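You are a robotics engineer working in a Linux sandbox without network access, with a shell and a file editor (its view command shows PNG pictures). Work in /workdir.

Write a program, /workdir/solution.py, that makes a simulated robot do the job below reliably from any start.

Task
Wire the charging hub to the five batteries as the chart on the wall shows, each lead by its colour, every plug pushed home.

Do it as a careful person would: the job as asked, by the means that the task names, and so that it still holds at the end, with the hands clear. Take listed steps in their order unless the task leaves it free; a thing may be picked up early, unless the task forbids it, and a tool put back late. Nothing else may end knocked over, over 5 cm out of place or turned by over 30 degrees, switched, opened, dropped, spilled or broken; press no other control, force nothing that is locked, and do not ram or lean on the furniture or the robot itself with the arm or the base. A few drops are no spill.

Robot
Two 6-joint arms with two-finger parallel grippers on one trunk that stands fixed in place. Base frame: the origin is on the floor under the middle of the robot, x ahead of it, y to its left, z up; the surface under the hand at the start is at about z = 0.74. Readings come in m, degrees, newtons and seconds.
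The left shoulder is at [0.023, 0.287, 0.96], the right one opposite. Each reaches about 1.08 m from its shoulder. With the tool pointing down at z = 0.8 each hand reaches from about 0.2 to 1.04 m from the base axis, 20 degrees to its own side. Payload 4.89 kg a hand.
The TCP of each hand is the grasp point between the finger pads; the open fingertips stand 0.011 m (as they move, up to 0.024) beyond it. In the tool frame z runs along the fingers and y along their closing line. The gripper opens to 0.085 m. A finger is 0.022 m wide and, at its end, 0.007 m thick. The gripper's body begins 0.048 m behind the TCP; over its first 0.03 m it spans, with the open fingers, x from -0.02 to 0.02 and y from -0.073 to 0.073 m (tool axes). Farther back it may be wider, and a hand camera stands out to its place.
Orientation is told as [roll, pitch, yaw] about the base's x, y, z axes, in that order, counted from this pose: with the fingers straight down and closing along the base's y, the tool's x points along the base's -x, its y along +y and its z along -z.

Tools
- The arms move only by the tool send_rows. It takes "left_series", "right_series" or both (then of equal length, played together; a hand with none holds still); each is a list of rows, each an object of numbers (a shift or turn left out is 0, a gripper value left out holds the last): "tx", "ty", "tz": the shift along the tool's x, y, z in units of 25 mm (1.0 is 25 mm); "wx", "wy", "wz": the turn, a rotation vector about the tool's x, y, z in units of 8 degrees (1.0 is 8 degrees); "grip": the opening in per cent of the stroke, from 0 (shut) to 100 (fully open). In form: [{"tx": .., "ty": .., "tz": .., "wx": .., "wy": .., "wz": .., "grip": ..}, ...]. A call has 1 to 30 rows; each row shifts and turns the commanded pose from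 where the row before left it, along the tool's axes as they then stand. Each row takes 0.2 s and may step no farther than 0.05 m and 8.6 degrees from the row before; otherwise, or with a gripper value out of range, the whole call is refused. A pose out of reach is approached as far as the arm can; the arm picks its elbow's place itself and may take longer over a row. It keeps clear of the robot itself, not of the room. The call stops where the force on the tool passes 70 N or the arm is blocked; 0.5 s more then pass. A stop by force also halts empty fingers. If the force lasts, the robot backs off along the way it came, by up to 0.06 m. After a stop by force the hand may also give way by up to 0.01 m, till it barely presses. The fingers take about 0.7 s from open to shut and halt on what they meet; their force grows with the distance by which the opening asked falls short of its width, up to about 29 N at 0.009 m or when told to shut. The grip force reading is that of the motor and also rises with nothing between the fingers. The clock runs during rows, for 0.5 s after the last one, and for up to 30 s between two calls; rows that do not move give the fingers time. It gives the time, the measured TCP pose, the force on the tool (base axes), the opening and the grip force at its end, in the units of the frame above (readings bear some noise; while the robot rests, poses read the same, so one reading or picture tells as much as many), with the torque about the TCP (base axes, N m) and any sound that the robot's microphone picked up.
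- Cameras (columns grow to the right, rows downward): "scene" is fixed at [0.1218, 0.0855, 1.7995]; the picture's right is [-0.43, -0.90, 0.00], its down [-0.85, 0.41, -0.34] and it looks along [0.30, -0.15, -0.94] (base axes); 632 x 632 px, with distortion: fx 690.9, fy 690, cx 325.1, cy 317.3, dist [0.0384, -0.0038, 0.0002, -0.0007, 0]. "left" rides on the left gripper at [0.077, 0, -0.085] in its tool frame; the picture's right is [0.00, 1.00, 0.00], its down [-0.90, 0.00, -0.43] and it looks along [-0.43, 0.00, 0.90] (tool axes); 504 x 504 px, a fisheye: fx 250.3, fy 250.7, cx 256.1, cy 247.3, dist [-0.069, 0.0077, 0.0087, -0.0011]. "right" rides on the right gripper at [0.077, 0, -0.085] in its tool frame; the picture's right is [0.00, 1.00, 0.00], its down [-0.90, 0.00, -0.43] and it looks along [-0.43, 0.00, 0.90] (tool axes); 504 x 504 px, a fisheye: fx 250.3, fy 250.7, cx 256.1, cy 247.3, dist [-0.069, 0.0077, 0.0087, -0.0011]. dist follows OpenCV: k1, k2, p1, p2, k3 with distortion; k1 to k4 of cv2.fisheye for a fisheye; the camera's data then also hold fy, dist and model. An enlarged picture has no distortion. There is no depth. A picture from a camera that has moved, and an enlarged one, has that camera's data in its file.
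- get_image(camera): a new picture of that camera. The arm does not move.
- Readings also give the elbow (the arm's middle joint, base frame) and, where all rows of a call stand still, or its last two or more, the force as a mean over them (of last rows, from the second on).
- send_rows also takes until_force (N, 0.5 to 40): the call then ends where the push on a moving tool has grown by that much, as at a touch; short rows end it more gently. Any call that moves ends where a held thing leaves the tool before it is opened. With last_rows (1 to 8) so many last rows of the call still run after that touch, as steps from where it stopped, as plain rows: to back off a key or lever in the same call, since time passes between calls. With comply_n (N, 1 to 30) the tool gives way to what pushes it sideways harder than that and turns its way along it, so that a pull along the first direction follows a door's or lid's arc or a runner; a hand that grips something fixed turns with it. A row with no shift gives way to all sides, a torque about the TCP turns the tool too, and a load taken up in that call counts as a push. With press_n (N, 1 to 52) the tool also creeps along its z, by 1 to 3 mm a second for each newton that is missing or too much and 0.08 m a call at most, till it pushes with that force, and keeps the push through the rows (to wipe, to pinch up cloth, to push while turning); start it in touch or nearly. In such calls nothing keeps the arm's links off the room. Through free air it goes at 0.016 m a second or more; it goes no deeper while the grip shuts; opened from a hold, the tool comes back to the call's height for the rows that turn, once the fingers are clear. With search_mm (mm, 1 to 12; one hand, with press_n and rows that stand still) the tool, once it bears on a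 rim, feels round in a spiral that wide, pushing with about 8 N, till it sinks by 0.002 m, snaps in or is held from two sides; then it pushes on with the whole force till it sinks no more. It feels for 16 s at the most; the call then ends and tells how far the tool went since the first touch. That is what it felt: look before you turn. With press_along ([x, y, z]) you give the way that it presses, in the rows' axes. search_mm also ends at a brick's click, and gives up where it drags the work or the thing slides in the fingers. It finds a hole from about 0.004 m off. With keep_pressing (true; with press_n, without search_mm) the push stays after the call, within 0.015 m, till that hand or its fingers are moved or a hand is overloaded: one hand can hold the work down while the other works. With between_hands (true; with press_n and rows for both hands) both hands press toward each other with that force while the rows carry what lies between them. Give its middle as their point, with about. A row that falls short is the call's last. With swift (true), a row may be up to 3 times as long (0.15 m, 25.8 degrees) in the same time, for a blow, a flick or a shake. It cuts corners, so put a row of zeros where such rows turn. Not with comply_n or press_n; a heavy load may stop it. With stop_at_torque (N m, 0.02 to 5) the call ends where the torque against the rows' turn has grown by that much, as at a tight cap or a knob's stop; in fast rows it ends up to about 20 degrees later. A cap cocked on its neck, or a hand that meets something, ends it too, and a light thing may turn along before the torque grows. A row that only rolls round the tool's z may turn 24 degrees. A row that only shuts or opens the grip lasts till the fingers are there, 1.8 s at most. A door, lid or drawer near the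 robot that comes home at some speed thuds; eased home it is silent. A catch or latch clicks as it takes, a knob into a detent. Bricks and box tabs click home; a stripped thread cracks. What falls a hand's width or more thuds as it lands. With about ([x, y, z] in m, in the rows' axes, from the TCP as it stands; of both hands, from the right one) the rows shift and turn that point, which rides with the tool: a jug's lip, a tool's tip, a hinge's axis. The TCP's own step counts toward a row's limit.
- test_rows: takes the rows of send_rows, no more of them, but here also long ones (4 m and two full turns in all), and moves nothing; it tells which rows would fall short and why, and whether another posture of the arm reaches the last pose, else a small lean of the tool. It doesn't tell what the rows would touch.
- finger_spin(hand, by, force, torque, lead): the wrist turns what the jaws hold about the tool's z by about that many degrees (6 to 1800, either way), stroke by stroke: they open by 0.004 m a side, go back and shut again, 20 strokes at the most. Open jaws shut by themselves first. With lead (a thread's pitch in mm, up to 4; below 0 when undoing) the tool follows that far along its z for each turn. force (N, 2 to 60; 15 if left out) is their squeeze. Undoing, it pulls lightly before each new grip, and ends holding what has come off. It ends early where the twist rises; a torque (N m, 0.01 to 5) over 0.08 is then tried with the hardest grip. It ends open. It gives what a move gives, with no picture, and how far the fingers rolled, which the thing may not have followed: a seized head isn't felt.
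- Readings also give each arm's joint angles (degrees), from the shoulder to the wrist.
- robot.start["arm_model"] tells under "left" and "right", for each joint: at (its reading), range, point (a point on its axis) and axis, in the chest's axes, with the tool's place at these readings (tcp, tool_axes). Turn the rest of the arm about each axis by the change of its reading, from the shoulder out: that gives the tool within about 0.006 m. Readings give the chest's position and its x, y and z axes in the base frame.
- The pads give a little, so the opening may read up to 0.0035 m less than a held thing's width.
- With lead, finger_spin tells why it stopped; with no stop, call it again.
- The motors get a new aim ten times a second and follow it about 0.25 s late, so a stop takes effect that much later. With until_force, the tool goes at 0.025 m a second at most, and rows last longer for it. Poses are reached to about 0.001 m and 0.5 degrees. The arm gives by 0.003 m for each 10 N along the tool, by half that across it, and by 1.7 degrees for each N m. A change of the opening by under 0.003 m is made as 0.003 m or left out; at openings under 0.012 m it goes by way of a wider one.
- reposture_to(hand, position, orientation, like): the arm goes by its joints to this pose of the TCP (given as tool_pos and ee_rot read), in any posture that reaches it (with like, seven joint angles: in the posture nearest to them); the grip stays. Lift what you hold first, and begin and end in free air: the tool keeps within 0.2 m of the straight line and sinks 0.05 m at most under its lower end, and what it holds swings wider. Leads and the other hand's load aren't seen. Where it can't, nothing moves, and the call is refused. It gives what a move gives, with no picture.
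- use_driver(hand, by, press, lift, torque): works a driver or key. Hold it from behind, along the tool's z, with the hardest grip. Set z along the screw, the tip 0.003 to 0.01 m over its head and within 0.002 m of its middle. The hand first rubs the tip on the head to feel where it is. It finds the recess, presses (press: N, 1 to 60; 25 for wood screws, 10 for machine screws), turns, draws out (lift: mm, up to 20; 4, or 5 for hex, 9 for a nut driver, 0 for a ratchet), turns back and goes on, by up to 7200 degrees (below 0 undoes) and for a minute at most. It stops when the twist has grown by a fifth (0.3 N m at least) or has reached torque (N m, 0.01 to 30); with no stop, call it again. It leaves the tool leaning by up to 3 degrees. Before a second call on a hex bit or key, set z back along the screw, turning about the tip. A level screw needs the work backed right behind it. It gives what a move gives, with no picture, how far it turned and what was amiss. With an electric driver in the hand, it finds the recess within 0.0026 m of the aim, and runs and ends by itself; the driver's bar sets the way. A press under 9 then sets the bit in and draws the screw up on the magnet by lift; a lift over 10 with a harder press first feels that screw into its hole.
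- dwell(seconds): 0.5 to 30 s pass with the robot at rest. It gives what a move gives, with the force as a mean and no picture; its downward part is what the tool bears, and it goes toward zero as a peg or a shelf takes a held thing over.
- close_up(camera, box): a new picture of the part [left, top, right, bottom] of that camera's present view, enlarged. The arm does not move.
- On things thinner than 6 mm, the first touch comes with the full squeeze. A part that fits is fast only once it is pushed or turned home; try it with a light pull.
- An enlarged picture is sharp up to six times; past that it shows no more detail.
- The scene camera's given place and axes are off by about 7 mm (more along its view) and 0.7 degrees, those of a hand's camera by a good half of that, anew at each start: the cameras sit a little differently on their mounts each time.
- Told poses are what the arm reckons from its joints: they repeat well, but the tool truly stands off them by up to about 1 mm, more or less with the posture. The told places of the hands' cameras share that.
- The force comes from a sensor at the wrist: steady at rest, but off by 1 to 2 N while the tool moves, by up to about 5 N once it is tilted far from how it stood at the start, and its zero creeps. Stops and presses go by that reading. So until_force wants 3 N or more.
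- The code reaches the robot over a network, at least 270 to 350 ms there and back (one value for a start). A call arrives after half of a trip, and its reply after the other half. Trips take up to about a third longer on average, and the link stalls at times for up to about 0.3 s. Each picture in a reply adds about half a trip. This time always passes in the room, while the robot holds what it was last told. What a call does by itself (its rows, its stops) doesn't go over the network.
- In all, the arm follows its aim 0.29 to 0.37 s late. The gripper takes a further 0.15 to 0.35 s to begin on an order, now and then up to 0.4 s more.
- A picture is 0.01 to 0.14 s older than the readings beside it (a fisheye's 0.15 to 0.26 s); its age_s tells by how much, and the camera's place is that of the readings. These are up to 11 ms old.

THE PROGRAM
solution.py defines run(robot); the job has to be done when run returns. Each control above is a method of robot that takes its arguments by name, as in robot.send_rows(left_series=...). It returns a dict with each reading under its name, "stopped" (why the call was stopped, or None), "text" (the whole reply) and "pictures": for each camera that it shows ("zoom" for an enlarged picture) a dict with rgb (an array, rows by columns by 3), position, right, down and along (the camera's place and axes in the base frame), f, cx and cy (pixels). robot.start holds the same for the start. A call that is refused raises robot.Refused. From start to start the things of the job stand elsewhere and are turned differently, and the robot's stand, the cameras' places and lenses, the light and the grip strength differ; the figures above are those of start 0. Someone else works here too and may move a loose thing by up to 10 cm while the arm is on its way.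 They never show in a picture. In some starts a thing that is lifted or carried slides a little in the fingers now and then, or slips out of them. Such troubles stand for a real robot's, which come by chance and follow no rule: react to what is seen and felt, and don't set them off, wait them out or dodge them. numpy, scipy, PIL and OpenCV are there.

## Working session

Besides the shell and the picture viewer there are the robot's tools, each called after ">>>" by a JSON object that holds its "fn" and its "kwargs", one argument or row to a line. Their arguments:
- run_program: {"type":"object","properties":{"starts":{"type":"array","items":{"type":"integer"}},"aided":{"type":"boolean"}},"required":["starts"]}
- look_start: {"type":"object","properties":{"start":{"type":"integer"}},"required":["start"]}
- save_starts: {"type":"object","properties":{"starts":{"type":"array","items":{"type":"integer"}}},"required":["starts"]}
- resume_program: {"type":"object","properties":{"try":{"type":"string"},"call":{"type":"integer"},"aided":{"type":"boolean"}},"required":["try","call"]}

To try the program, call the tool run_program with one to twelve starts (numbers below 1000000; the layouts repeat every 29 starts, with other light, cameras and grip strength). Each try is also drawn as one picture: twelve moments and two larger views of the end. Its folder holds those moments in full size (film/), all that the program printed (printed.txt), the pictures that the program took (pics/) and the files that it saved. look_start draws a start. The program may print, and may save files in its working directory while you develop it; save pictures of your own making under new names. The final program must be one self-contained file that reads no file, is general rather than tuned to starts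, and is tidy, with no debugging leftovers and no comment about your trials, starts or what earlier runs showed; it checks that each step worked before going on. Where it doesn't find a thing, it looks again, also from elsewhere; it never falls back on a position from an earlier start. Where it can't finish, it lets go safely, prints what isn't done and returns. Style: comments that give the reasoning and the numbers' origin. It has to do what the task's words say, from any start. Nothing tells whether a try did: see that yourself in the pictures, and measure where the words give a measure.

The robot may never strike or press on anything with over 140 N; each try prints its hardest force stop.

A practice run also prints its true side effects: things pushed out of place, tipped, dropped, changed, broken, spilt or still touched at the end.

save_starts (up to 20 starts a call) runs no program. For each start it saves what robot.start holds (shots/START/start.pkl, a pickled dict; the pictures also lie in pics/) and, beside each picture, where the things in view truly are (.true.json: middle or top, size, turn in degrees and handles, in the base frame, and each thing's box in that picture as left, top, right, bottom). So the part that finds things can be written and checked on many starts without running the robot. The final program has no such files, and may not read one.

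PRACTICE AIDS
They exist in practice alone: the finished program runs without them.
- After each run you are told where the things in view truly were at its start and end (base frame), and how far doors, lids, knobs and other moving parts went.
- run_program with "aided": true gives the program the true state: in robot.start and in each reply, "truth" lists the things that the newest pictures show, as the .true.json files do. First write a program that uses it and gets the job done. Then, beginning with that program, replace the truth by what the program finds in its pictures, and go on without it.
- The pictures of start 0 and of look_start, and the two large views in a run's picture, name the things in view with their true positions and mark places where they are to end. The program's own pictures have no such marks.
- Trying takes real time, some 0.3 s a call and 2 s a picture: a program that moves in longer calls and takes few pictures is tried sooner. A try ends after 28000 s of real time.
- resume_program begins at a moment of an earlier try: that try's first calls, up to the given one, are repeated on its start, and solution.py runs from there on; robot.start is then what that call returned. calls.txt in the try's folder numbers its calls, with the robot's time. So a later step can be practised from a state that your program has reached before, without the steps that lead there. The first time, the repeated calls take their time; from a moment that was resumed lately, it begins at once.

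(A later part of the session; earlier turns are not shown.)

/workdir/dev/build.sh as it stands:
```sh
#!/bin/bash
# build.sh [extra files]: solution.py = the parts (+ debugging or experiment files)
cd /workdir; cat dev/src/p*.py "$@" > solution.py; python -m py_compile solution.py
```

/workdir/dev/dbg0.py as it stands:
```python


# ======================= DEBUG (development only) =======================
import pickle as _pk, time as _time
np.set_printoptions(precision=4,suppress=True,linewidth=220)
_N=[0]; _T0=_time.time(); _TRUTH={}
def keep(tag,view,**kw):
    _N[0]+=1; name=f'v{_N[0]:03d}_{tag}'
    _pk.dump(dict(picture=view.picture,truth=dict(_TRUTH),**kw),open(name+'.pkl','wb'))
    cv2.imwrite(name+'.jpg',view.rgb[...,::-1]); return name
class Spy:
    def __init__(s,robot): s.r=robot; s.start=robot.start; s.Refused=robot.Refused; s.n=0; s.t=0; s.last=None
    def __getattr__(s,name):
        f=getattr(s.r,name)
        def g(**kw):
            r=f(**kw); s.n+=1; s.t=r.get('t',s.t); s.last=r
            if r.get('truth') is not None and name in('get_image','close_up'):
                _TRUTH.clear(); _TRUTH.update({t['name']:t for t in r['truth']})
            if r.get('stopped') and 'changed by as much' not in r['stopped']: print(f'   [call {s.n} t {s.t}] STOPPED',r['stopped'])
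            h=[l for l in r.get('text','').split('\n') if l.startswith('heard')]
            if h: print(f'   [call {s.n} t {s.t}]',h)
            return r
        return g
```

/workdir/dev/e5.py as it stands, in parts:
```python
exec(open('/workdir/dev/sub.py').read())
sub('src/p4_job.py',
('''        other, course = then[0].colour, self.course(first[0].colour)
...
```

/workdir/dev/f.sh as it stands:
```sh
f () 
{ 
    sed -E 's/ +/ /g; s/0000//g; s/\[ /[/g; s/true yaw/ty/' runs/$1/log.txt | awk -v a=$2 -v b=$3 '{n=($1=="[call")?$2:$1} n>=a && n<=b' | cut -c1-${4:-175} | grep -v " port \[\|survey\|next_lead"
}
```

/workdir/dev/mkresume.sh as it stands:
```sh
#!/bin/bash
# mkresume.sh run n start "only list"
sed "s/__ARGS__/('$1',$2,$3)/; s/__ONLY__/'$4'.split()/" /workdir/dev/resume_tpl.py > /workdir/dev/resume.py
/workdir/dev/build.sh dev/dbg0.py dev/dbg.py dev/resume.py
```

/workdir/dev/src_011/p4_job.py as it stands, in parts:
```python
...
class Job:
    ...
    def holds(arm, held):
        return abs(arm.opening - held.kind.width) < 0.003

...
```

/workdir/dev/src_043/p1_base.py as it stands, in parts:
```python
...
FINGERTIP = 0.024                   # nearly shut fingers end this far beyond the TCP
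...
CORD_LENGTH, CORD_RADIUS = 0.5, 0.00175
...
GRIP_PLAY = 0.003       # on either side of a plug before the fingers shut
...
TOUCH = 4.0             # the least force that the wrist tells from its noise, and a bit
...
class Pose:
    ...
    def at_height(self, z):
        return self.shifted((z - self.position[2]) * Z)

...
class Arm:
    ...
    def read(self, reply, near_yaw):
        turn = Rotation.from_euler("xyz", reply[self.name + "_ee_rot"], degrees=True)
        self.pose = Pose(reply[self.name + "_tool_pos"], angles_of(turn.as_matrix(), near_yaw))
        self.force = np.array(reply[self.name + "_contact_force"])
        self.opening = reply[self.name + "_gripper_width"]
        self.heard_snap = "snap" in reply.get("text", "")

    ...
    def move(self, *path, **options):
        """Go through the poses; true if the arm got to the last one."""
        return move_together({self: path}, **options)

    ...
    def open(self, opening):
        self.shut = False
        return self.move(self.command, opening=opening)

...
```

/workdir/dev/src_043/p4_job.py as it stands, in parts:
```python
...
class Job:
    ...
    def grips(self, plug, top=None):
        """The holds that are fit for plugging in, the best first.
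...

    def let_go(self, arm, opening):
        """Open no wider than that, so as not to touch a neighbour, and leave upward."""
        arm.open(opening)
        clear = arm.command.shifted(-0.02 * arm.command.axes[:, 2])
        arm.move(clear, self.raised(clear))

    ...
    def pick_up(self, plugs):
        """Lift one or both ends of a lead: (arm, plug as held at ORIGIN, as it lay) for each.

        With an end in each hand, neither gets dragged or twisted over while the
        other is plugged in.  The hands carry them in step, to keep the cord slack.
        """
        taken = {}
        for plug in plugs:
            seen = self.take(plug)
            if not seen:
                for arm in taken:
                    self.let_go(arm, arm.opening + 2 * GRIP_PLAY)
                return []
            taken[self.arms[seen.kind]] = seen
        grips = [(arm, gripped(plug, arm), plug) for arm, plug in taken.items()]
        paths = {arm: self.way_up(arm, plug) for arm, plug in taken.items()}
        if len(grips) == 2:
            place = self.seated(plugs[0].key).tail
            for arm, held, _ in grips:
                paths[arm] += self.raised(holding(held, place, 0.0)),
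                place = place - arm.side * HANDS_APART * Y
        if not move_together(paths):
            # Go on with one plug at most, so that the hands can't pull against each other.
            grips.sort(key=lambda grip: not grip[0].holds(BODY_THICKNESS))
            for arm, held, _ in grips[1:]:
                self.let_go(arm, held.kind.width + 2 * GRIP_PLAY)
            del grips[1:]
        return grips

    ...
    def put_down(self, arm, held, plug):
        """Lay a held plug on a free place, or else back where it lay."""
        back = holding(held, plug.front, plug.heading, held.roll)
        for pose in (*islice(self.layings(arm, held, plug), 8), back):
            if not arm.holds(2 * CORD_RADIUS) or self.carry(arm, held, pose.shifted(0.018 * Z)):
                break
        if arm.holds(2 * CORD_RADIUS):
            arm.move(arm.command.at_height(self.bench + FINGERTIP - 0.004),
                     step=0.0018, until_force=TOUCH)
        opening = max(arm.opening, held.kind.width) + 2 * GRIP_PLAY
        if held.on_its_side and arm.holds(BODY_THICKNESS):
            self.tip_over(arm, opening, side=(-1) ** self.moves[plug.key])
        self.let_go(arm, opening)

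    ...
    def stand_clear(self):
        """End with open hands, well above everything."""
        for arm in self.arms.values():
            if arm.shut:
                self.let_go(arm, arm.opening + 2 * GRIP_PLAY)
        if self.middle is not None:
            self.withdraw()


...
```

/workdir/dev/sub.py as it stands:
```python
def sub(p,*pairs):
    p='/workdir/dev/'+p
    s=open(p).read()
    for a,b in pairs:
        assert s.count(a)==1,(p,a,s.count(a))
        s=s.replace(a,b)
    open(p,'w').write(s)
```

```bash
cd /workdir/dev; python - <<'E'
exec(open('/workdir/dev/sub.py').read())
sub('src/p4_job.py',
("""            for arm, held, _ in grips[1:]:
                self.let_go(arm, held.kind.width + 2 * GRIP_PLAY)
            del grips[1:]
""","""            for grip in grips[1:]:
                self.put_down(*grip)
            del grips[1:]
"""),
("""        if arm.holds(2 * CORD_RADIUS):
            arm.move(arm.command.at_height(self.bench + FINGERTIP - 0.004),
                     step=0.0018, until_force=TOUCH)
        opening = max""","""        self.lower(arm)
        opening = max"""),
("""    def let_go(self, arm, opening):
""","""    def lower(self, arm):
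        \"\"\"Bring what the fingers hold down by feel, so that it can't fall when they open.\"\"\"
        if arm.holds(2 * CORD_RADIUS):
            arm.move(arm.command.at_height(self.bench + FINGERTIP - 0.004),
                     step=0.0018, until_force=TOUCH)

    def let_go(self, arm, opening):
"""),
("""            if arm.shut:
                self.let_go(arm, arm.opening + 2 * GRIP_PLAY)
""","""            if arm.shut:
                self.lower(arm)
                self.let_go(arm, arm.opening + 2 * GRIP_PLAY)
"""))
E
cd /workdir; . dev/f.sh; f 043_start85 48 62 | cut -c1-200; grep -c thud runs/04[23]_*/log.txt; ls shots | tr '\n' ' '
```

```text
 50 71.0 touch_down -> 0. right <[417.5 -214.8 773.4] [0. 0. 0.]>
 53 80.9 drag_out -> True
 56 83.2 pick_up (<yellow wide [360.5 242.3 746.4] a[99. 0. 0.]>, <yellow small [407.7 -293.7 746.4] a[-60. 0. -0.]>)
 59 90.7 loose v028_examine <yellow wide [361.1 245.6 744.8] a[96.5 -0. 0.1]> 0.8900 err [0.1 0.1 0.8] ty 97. tilt 90 (0.7400, 0.7490)
 62 97.2 touch_down -> -0.0003 left <[361.8 239.7 764.4] [96.5 0. 0. ]>
runs/042_start30/log.txt:0
runs/042_start33/log.txt:0
runs/042_start34/log.txt:0
runs/042_start36/log.txt:0
runs/042_start37/log.txt:0
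runs/042_start43/log.txt:0
runs/042_start45/log.txt:0
runs/042_start48/log.txt:0
runs/042_start51/log.txt:0
runs/042_start52/log.txt:2
runs/042_start53/log.txt:0
runs/042_start57/log.txt:0
runs/043_start58/log.txt:0
runs/043_start60/log.txt:0
runs/043_start61/log.txt:0
runs/043_start67/log.txt:0
runs/043_start69/log.txt:0
runs/043_start70/log.txt:0
runs/043_start75/log.txt:1
runs/043_start76/log.txt:0
runs/043_start79/log.txt:0
runs/043_start83/log.txt:0
runs/043_start84/log.txt:0
runs/043_start85/log.txt:1
0 1 10 11 12 13 14 15 16 17 18 19 2 20 21 22 23 24 25 26 27 28 3 4 5 6 7 8 9 
```

```bash
cd /workdir; grep -n "survey" runs/043_start85/log.txt | head -4 | cut -c1-200; dev/mkresume.sh 043_start85 27 27 "yW yS"; grep -n "^5[3-7] " runs/043_start85/calls.txt
```

```text
3:  32   36.8 survey v021 real 80 rW(-12,330,87) rS(-16,-216,-81) oW(-164,305,87) oS(-192,-239,-93) yW(-81,243,96) yS(-17,-300,-84) gW(-151,95,93) gS(-109,-448,-87) bW(-223,193,90) bS(-221,-354,-90) 
11:  44   57.8 survey v024 real 117 rW(-12,330,87) rS(-29,-215,-81) oW(-164,306,87) oS(-192,-239,-93) yW(-81,243,96) yS(-19,-299,-75) gW(-152,95,96) gS(-109,-449,-84) bW(-223,193,90) bS(-221,-354,-90)
19:  56   83.2 survey v027 real 163 rW(-12,328,87) rS(-56,-215,-84) oW(-164,305,87) oS(-192,-238,-93) yW(-81,242,99) yS(-34,-294,-60) gW(-151,95,93) gS(-110,-448,-87) bW(-223,193,90) bS(-222,-354,-93)
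44:  88  142.6 survey v032 real 261 rW(-12,328,87) rS(-56,-215,-87) oW(-164,306,87) oS(-192,-238,-93) yS(-29,-314,-27) gW(-152,95,93) gS(-110,-449,-87) bW(-223,193,90) bS(-222,-354,-90) 
53:53 80.9 s send_rows
54:54 83.2 s send_rows
55:55 83.6 s get_image
56:56 84.1 s get_image
57:57 85.8 s test_rows
```

>>> {"fn": "resume_program", "kwargs": {
  "try": "043_start85",
  "call": 54,
  "aided": true
}}

```text
start 85: the program ran to its end; ended at 203 s after 63 calls; force stops 0; side effects: none; picture: runs/044_start85/film.png
truly, at the start (base frame, m): red lead middle [0.421, 0.058, 0.742]; red wide plug middle [0.43, 0.332, 0.744], turned -2.0 degrees; red small plug middle [0.426, -0.215, 0.744], turned -172.0 degrees; blue lead middle [0.219, -0.081, 0.742]; blue wide plug middle [0.219, 0.194, 0.744], turned 0.0 degrees; blue small plug middle [0.219, -0.354, 0.744], turned -180.0 degrees; yellow lead middle [0.393, -0.028, 0.742]; yellow wide plug middle [0.361, 0.245, 0.744], turned 7.0 degrees; yellow small plug middle [0.425, -0.299, 0.744], turned -173.0 degrees; green lead middle [0.312, -0.176, 0.742]; green wide plug middle [0.291, 0.098, 0.744], turned 4.0 degrees; green small plug middle [0.333, -0.449, 0.744], turned -176.0 degrees; orange lead middle [0.263, 0.034, 0.742]; orange wide plug middle [0.277, 0.308, 0.744], turned -3.0 degrees; orange small plug middle [0.249, -0.239, 0.744], turned 177.0 degrees
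truly, at the end (base frame, m): red lead middle [0.41, 0.057, 0.742]; red wide plug middle [0.43, 0.33, 0.744], turned -2.0 degrees; red small plug middle [0.386, -0.215, 0.744], turned -177.0 degrees; blue lead middle [0.219, -0.081, 0.742]; blue wide plug middle [0.219, 0.194, 0.744], turned 0.0 degrees; blue small plug middle [0.219, -0.354, 0.744], turned -180.0 degrees; yellow lead middle [0.343, -0.166, 0.752]; yellow wide plug middle [0.426, 0.045, 0.776], turned -90.0 degrees; yellow small plug middle [0.425, -0.377, 0.776], turned -90.0 degrees; green lead middle [0.311, -0.176, 0.742]; green wide plug middle [0.291, 0.098, 0.744], turned 4.0 degrees; green small plug middle [0.333, -0.449, 0.744], turned -176.0 degrees; orange lead middle [0.26, 0.034, 0.742]; orange wide plug middle [0.277, 0.308, 0.744], turned -3.0 degrees; orange small plug middle [0.249, -0.239, 0.744], turned 177.0 degrees
home 2 steps 3 drags 0 tows 0 putdowns 1 asides 0 snaps 2 pops 0 failedmoves 0 real 349
Stopped early: experiment over.
Not done: the red lead's wide plug is not home in its port.
Not done: the red lead's small plug is not home in its port.
Not done: the orange lead's wide plug is not home in its port.
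Not done: the orange lead's small plug is not home in its port.
Not done: the green lead's wide plug is not home in its port.
Not done: the green lead's small plug is not home in its port.
Not done: the blue lead's wide plug is not home in its port.
Not done: the blue lead's small plug is not home in its port.
```

```bash
cd /workdir; . dev/f.sh; f 044_start85 0 70 | cut -c1-200; f 043_start75 245 275 | cut -c1-200
```

```text
 2 0.0 pick_up (<yellow wide [361.1 242.7 746.4] a[96. 0. 0.]>, <yellow small [407.8 -293.5 746.4] a[-60. 0. -0.]>)
 5 92.3 loose v003_examine <yellow wide [360.9 245.6 744.8] a[96.6 -0.1 -0.2]> 0.8900 err [-0.1 0.1 0.8] ty 97. tilt 90 (0.7400, 0.7490)
 8 98.6 touch_down -> -0.0005 left <[361.5 239.6 764.4] [96.6 0. 0. ]>
 9 100.0 light -> 0.0168 asked 0.0170 force 0.7000
 10 101.6 close -> 0.0168 42.7000 z -0.3000
 13 105.6 loose v004_examine <yellow small [409.4 -293.5 744.7] a[-60. 0.2 -0.1]> 0.8800 err [0.4 1.2 0.7] ty -60. tilt 90 (0.7400, 0.7490)
 16 112.1 touch_down -> -0.0003 right <[400. -283.9 768.8] [-60. 8. 27.]>
 17 113.7 light -> 0.0136 asked 0.0141 force 0.4000
 18 115.5 close -> 0.0136 38.4000 z 4.4000
 19 119.6 joint False <[377.7 75.6 865.6] [20.9 -0.2 0.2]> [-0.1 0.4 -0.4] 0.0173 <[371.8 -277.1 864.8] [-18.4 5.3 27. ]> [0.2 0.8 0.5] 0.0136
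 19 119.6 put_down right <yellow small [-0.2 0. -27. ] a[-0. -3.9 -26.9]> <yellow small [409.4 -293.5 744.7] a[-60. 0.2 -0.1]>
 22 128.8 carry -> True <[357.4 -292.7 787.1] [-93.1 -0. 26.9]>
 25 135.4 put_down -> None
 25 135.4 pick_up -> ((left, <yellow wide [6.2 0. -19.3] a[-0. -0.1 -0.2]>, <yellow wide [360.9 245.6 744.8] a[96.6 -0.1 -0.2]>))
 25 135.4 plug_in left <yellow wide [6.2 0. -19.3] a[-0. -0.1 -0.2]>
 27 138.4 carry -> True <[399.2 44.7 796.3] [-0.2 0.1 0.2]>
 28 138.4 fit v005_measure_hold <yellow wide [405.3 45.4 776.3] a[0. 0.4 1.1]> 0.8700 moved [-0.2 -0.3 -0.1] err [0.8 -0.6 0.2] ty 0. tilt 90 (0.7720, 0.7810)
 29 140.3 True tip [-6.2 -0.6 -0.1] [-0.5 0.3 -1.1] F [-0.1 -0.1 -0.3] 0.0168
 30 141.5 True tip [-3. 0.6 0.2] [-0.5 0.2 -1.1] F [-0.3 0.2 -0.1] 0.0168
 31 145.0 12 False tip [6.2 0.2 -0.6] [-0.6 0.2 -1.2] F [-1.2 0.3 -1.8] 0.0168
 [call 32 t 149.1] ['heard: snap']
 32 149.1 31 False tip [10.5 -0.1 -1.1] [-0.6 0.2 -1.9] F [-4.2 -2.5 -0.4] 0.0168
 33 150.3 True tip [10.4 -0.1 -1.1] [-0.6 0.2 -1.7] F [-3.7 -1.6 2.5] 0.0168
 35 153.9 plug_in -> True
 38 157.9 pick_up (<yellow small [358.4 -310.9 746.4] a[-84. 0. -0.]>)
 41 163.5 loose v008_examine <yellow small [359. -311.6 744.8] a[-85.8 -0.1 -0.6]> 0.8800 err [0.8 1.4 0.8] ty -86. tilt 90 (0.7400, 0.7490)
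 44 169.5 touch_down -> -0.0001 right <[358.5 -305.6 764.4] [-85.8 0. 0. ]>
 45 171.2 light -> 0.0129 asked 0.0130 force 0.2000
 46 172.8 close -> 0.0129 43.6000 z 0.
 47 174.6 pick_up -> ((right, <yellow small [5.9 -0. -19.6] a[0. 0.1 -0.6]>, <yellow small [359. -311.6 744.8] a[-85.8 -0.1 -0.6]>))
 47 174.6 plug_in right <yellow small [5.9 -0. -19.6] a[0. 0.1 -0.6]>
 50 187.0 carry -> True <[402.7 -375.7 795.1] [-0.1 -0.1 0.6]>
 51 187.0 fit v009_measure_hold <yellow small [411.2 -373.9 775.6] a[-0.3 -0.4 1.5]> 0.8800 moved [1.6 1.5 -0.1] err [0.2 1.2 -0.5] ty 0. tilt 90 (0.7710, 0.7800)
 52 189.0 True tip [-5.5 -0.3 0.4] [-0.2 0.3 -0.6] F [0.3 0.2 -0.3] 0.0129
 53 190.2 True tip [-3. 0.2 -0.3] [-0.2 0.3 -0.6] F [0.6 0.7 -0.1] 0.0129
 54 193.1 12 False tip [3. 0.2 0.1] [-0.2 0.3 -0.9] F [0.7 0.4 -0.8] 0.0129
 [call 55 t 196.7] ['heard: snap']
 55 196.7 31 False tip [7.1 0.6 -0.6] [0.2 0.2 -1.5] F [0.3 -0.2 -0.9] 0.0129
 57 200.4 plug_in -> True
 245 410.8 plug_in -> True
 248 415.8 pick_up (<orange wide [244.8 295.1 746.2] a[96. 0. 0.]>)
 251 421.9 loose v054_examine <orange wide [244.6 297.5 744.5] a[95.1 0.5 0.1]> 0.8900 err [-0.3 0. 0.5] ty 95. tilt 90 (0.7400, 0.7490)
 254 427.9 touch_down -> -0.0006 left <[248.8 288.6 768.4] [95.1 8. 14. ]>
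 255 429.5 light -> 0.0183 asked 0.0180 force 0.
 256 430.8 close -> 0.0176 23.7000 z 3.6000
 [call 257 t 432.7] STOPPED stopped in row 4 (left hand): the held thing left the tool; the commanded pose is now the measured one
 [call 257 t 432.7] ['heard: thud']
 257 432.7 pick_up -> ((left, <orange wide [3.3 -0. -24.9] a[0. -3.7 -13.8]>, <orange wide [244.6 297.5 744.5] a[95.1 0.5 0.1]>))
 257 432.7 plug_in left <orange wide [3.3 -0. -24.9] a[0. -3.7 -13.8]>
 257 432.7 plug_in -> False
 258 433.9 put_down left <orange wide [3.3 -0. -24.9] a[0. -3.7 -13.8]> <orange wide [244.6 297.5 744.5] a[95.1 0.5 0.1]>
 260 437.2 put_down -> None
 263 441.3 pick_up (<orange wide [250.4 273.8 746.2] a[93. 0. 0.]>)
 266 446.9 loose v057_examine <orange wide [250.5 276. 744.6] a[91.9 0.6 0.4]> 0.8900 err [0.5 0.5 0.6] ty 92. tilt 90 (0.7400, 0.7490)
 269 452.9 touch_down -> -0.0004 left <[254.7 270.1 767. ] [91.9 10. 0. ]>
 270 454.4 light -> 0.0181 asked 0.0182 force 0.1000
 271 455.9 close -> 0.0176 24.1000 z 2.4000
 272 457.7 pick_up -> ((left, <orange wide [5.9 -0. -22.4] a[0.1 -4.7 0.4]>, <orange wide [250.5 276. 744.6] a[91.9 0.6 0.4]>))
 272 457.7 plug_in left <orange wide [5.9 -0. -22.4] a[0.1 -4.7 0.4]>
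 274 462.8 carry -> True <[400.4 117.5 799. ] [-0.1 4.7 -0.4]>
 275 462.8 fit v058_measure_hold <orange wide [407.5 119.5 776.9] a[0.7 -4.5 0.4]> 0.7500 moved [1.1 0.7 -0.1] err [1. 0.5 -0.1] ty 0. tilt 90 (0.7720, 0.7830)
```

```bash
cd /workdir; cat > dev/slips.py <<'E'
import re,glob,sys,collections
tot=collections.Counter(); bad=collections.Counter()
for fn in sorted(sum([glob.glob(f'runs/{p}_*/log.txt') for p in sys.argv[1:]],[])):
    last={}; td=None
    for l in open(fn):
        m=re.search(r'touch_down -> (\S+) (left|right) <\[.*?\] \[(.*?)\]>',l)
        if m: td=(m[2],[float(v) for v in m[3].split()])
        m=re.search(r'close -> (\S+) (\S+) z (\S+)',l)
        if m and td and float(m[1])>0.008:
            k=(td[0],round(abs(td[1][1])),round(td[1][2])); last[td[0]]=(k,m[1],m[2],m[3]); tot[k]+=1
        m=re.search(r'\[call (\d+).*row (\d+) \((left|right) hand\): the held thing left',l)
        if m and m[3] in last: bad[last[m[3]][0]]+=1; print(fn.split('/')[1],m[1],'row',m[2],last[m[3]])
for k in sorted(tot): print(k,tot[k],bad[k])
E
python dev/slips.py 032 033 034 042 043
```

```text
032_start19 177 row 7 (('right', 7, 0), '0.0133', '38.8000', '1.8000')
033_start11 238 row 4 (('right', 8, 27), '0.0137', '31.5000', '4.2000')
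033_start26 266 row 1 (('right', 0, 0), '0.0132', '30.4000', '1.6000')
033_start26 268 row 1 (('right', 0, 0), '0.0132', '30.4000', '1.6000')
033_start26 280 row 1 (('right', 0, 0), '0.0132', '30.4000', '1.6000')
033_start26 291 row 1 (('right', 0, 0), '0.0132', '30.4000', '1.6000')
033_start26 303 row 1 (('right', 0, 0), '0.0132', '30.4000', '1.6000')
033_start26 314 row 1 (('right', 0, 0), '0.0132', '30.4000', '1.6000')
033_start26 326 row 1 (('right', 0, 0), '0.0132', '30.4000', '1.6000')
033_start26 337 row 1 (('right', 0, 0), '0.0132', '30.4000', '1.6000')
033_start26 349 row 1 (('right', 0, 0), '0.0132', '30.4000', '1.6000')
033_start26 383 row 1 (('right', 0, 0), '0.0132', '30.4000', '1.6000')
033_start26 395 row 1 (('right', 0, 0), '0.0132', '30.4000', '1.6000')
033_start26 406 row 1 (('right', 0, 0), '0.0132', '30.4000', '1.6000')
033_start26 464 row 1 (('right', 0, 0), '0.0132', '30.4000', '1.6000')
033_start26 473 row 1 (('right', 0, 0), '0.0132', '30.4000', '1.6000')
033_start3 254 row 1 (('right', 0, 0), '0.0130', '34.6000', '1.7000')
033_start4 116 row 6 (('right', 13, 0), '0.0137', '39.7000', '2.6000')
034_start10 261 row 4 (('right', 0, -50), '0.0129', '36.1000', '1.8000')
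034_start27 269 row 1 (('right', 7, 0), '0.0137', '25.2000', '1.9000')
034_start5 553 row 1 (('right', 13, 0), '0.0139', '27.7000', '3.2000')
034_start5 599 row 1 (('right', 13, 0), '0.0139', '27.7000', '3.2000')
034_start8 108 row 3 (('left', 0, -50), '0.0166', '42.1000', '1.7000')
042_start52 201 row 3 (('left', 0, 0), '0.0168', '44.4000', '3.7000')
042_start52 333 row 7 (('right', 13, 0), '0.0137', '44.4000', '3.3000')
042_start52 357 row 4 (('right', 13, 0), '0.0137', '45.0000', '3.2000')
042_start52 372 row 4 (('right', 13, 0), '0.0137', '45.0000', '3.1000')
042_start53 107 row 5 (('left', 0, -50), '0.0168', '41.4000', '4.4000')
043_start61 213 row 5 (('right', 7, 0), '0.0136', '28.0000', '1.9000')
043_start61 237 row 4 (('right', 7, 0), '0.0136', '28.0000', '2.0000')
043_start61 273 row 1 (('right', 7, 0), '0.0136', '28.2000', '1.9000')
043_start75 257 row 4 (('left', 8, 14), '0.0176', '23.7000', '3.6000')
043_start79 102 row 1 (('left', 0, 0), '0.0168', '38.6000', '0.5000')
043_start79 315 row 7 (('left', 6, 0), '0.0175', '33.1000', '1.6000')
('left', 0, -50) 8 2
('left', 0, -40) 2 0
('left', 0, -20) 3 0
('left', 0, 0) 212 2
('left', 0, 20) 1 0
('left', 0, 27) 3 0
('left', 0, 30) 1 0
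('left', 6, 0) 25 1
('left', 8, 14) 5 1
('left', 8, 27) 5 0
('left', 10, 0) 18 0
('right', 0, -50) 4 1
('right', 0, -40) 8 0
('right', 0, -30) 1 0
('right', 0, -20) 4 0
('right', 0, 0) 190 15
('right', 0, 14) 3 0
('right', 0, 20) 1 0
('right', 0, 27) 3 0
('right', 0, 30) 3 0
('right', 7, 0) 46 5
('right', 8, 14) 5 0
('right', 8, 27) 8 1
('right', 13, 0) 49 6
```

```bash
cd /workdir; dev/build.sh dev/dbg0.py dev/dbg.py; cp -r dev/src dev/src_045; cat > dev/verdict.py <<'E'
# verdict.py: short per-run figures from the debug logs
import re,glob,sys
for fn in sorted(sum([glob.glob(f'runs/{p}_*/log.txt') for p in sys.argv[1:]],[])):
    T=open(fn).read()
    print(fn.split('/')[1],{k:T.count(v) for k,v in dict(pop='heard: pop',thud='thud',slip='held thing left',fail='plug_in -> False',nopick='pick_up -> ()',miss='MISSING',mf='MOVE FAILED',fs='FORCE STOP',again='plug_in_again ->',hid='hidden_plugs ->',tip='tip_over ->').items() if T.count(v)})
E
```

```text
(no output)
```

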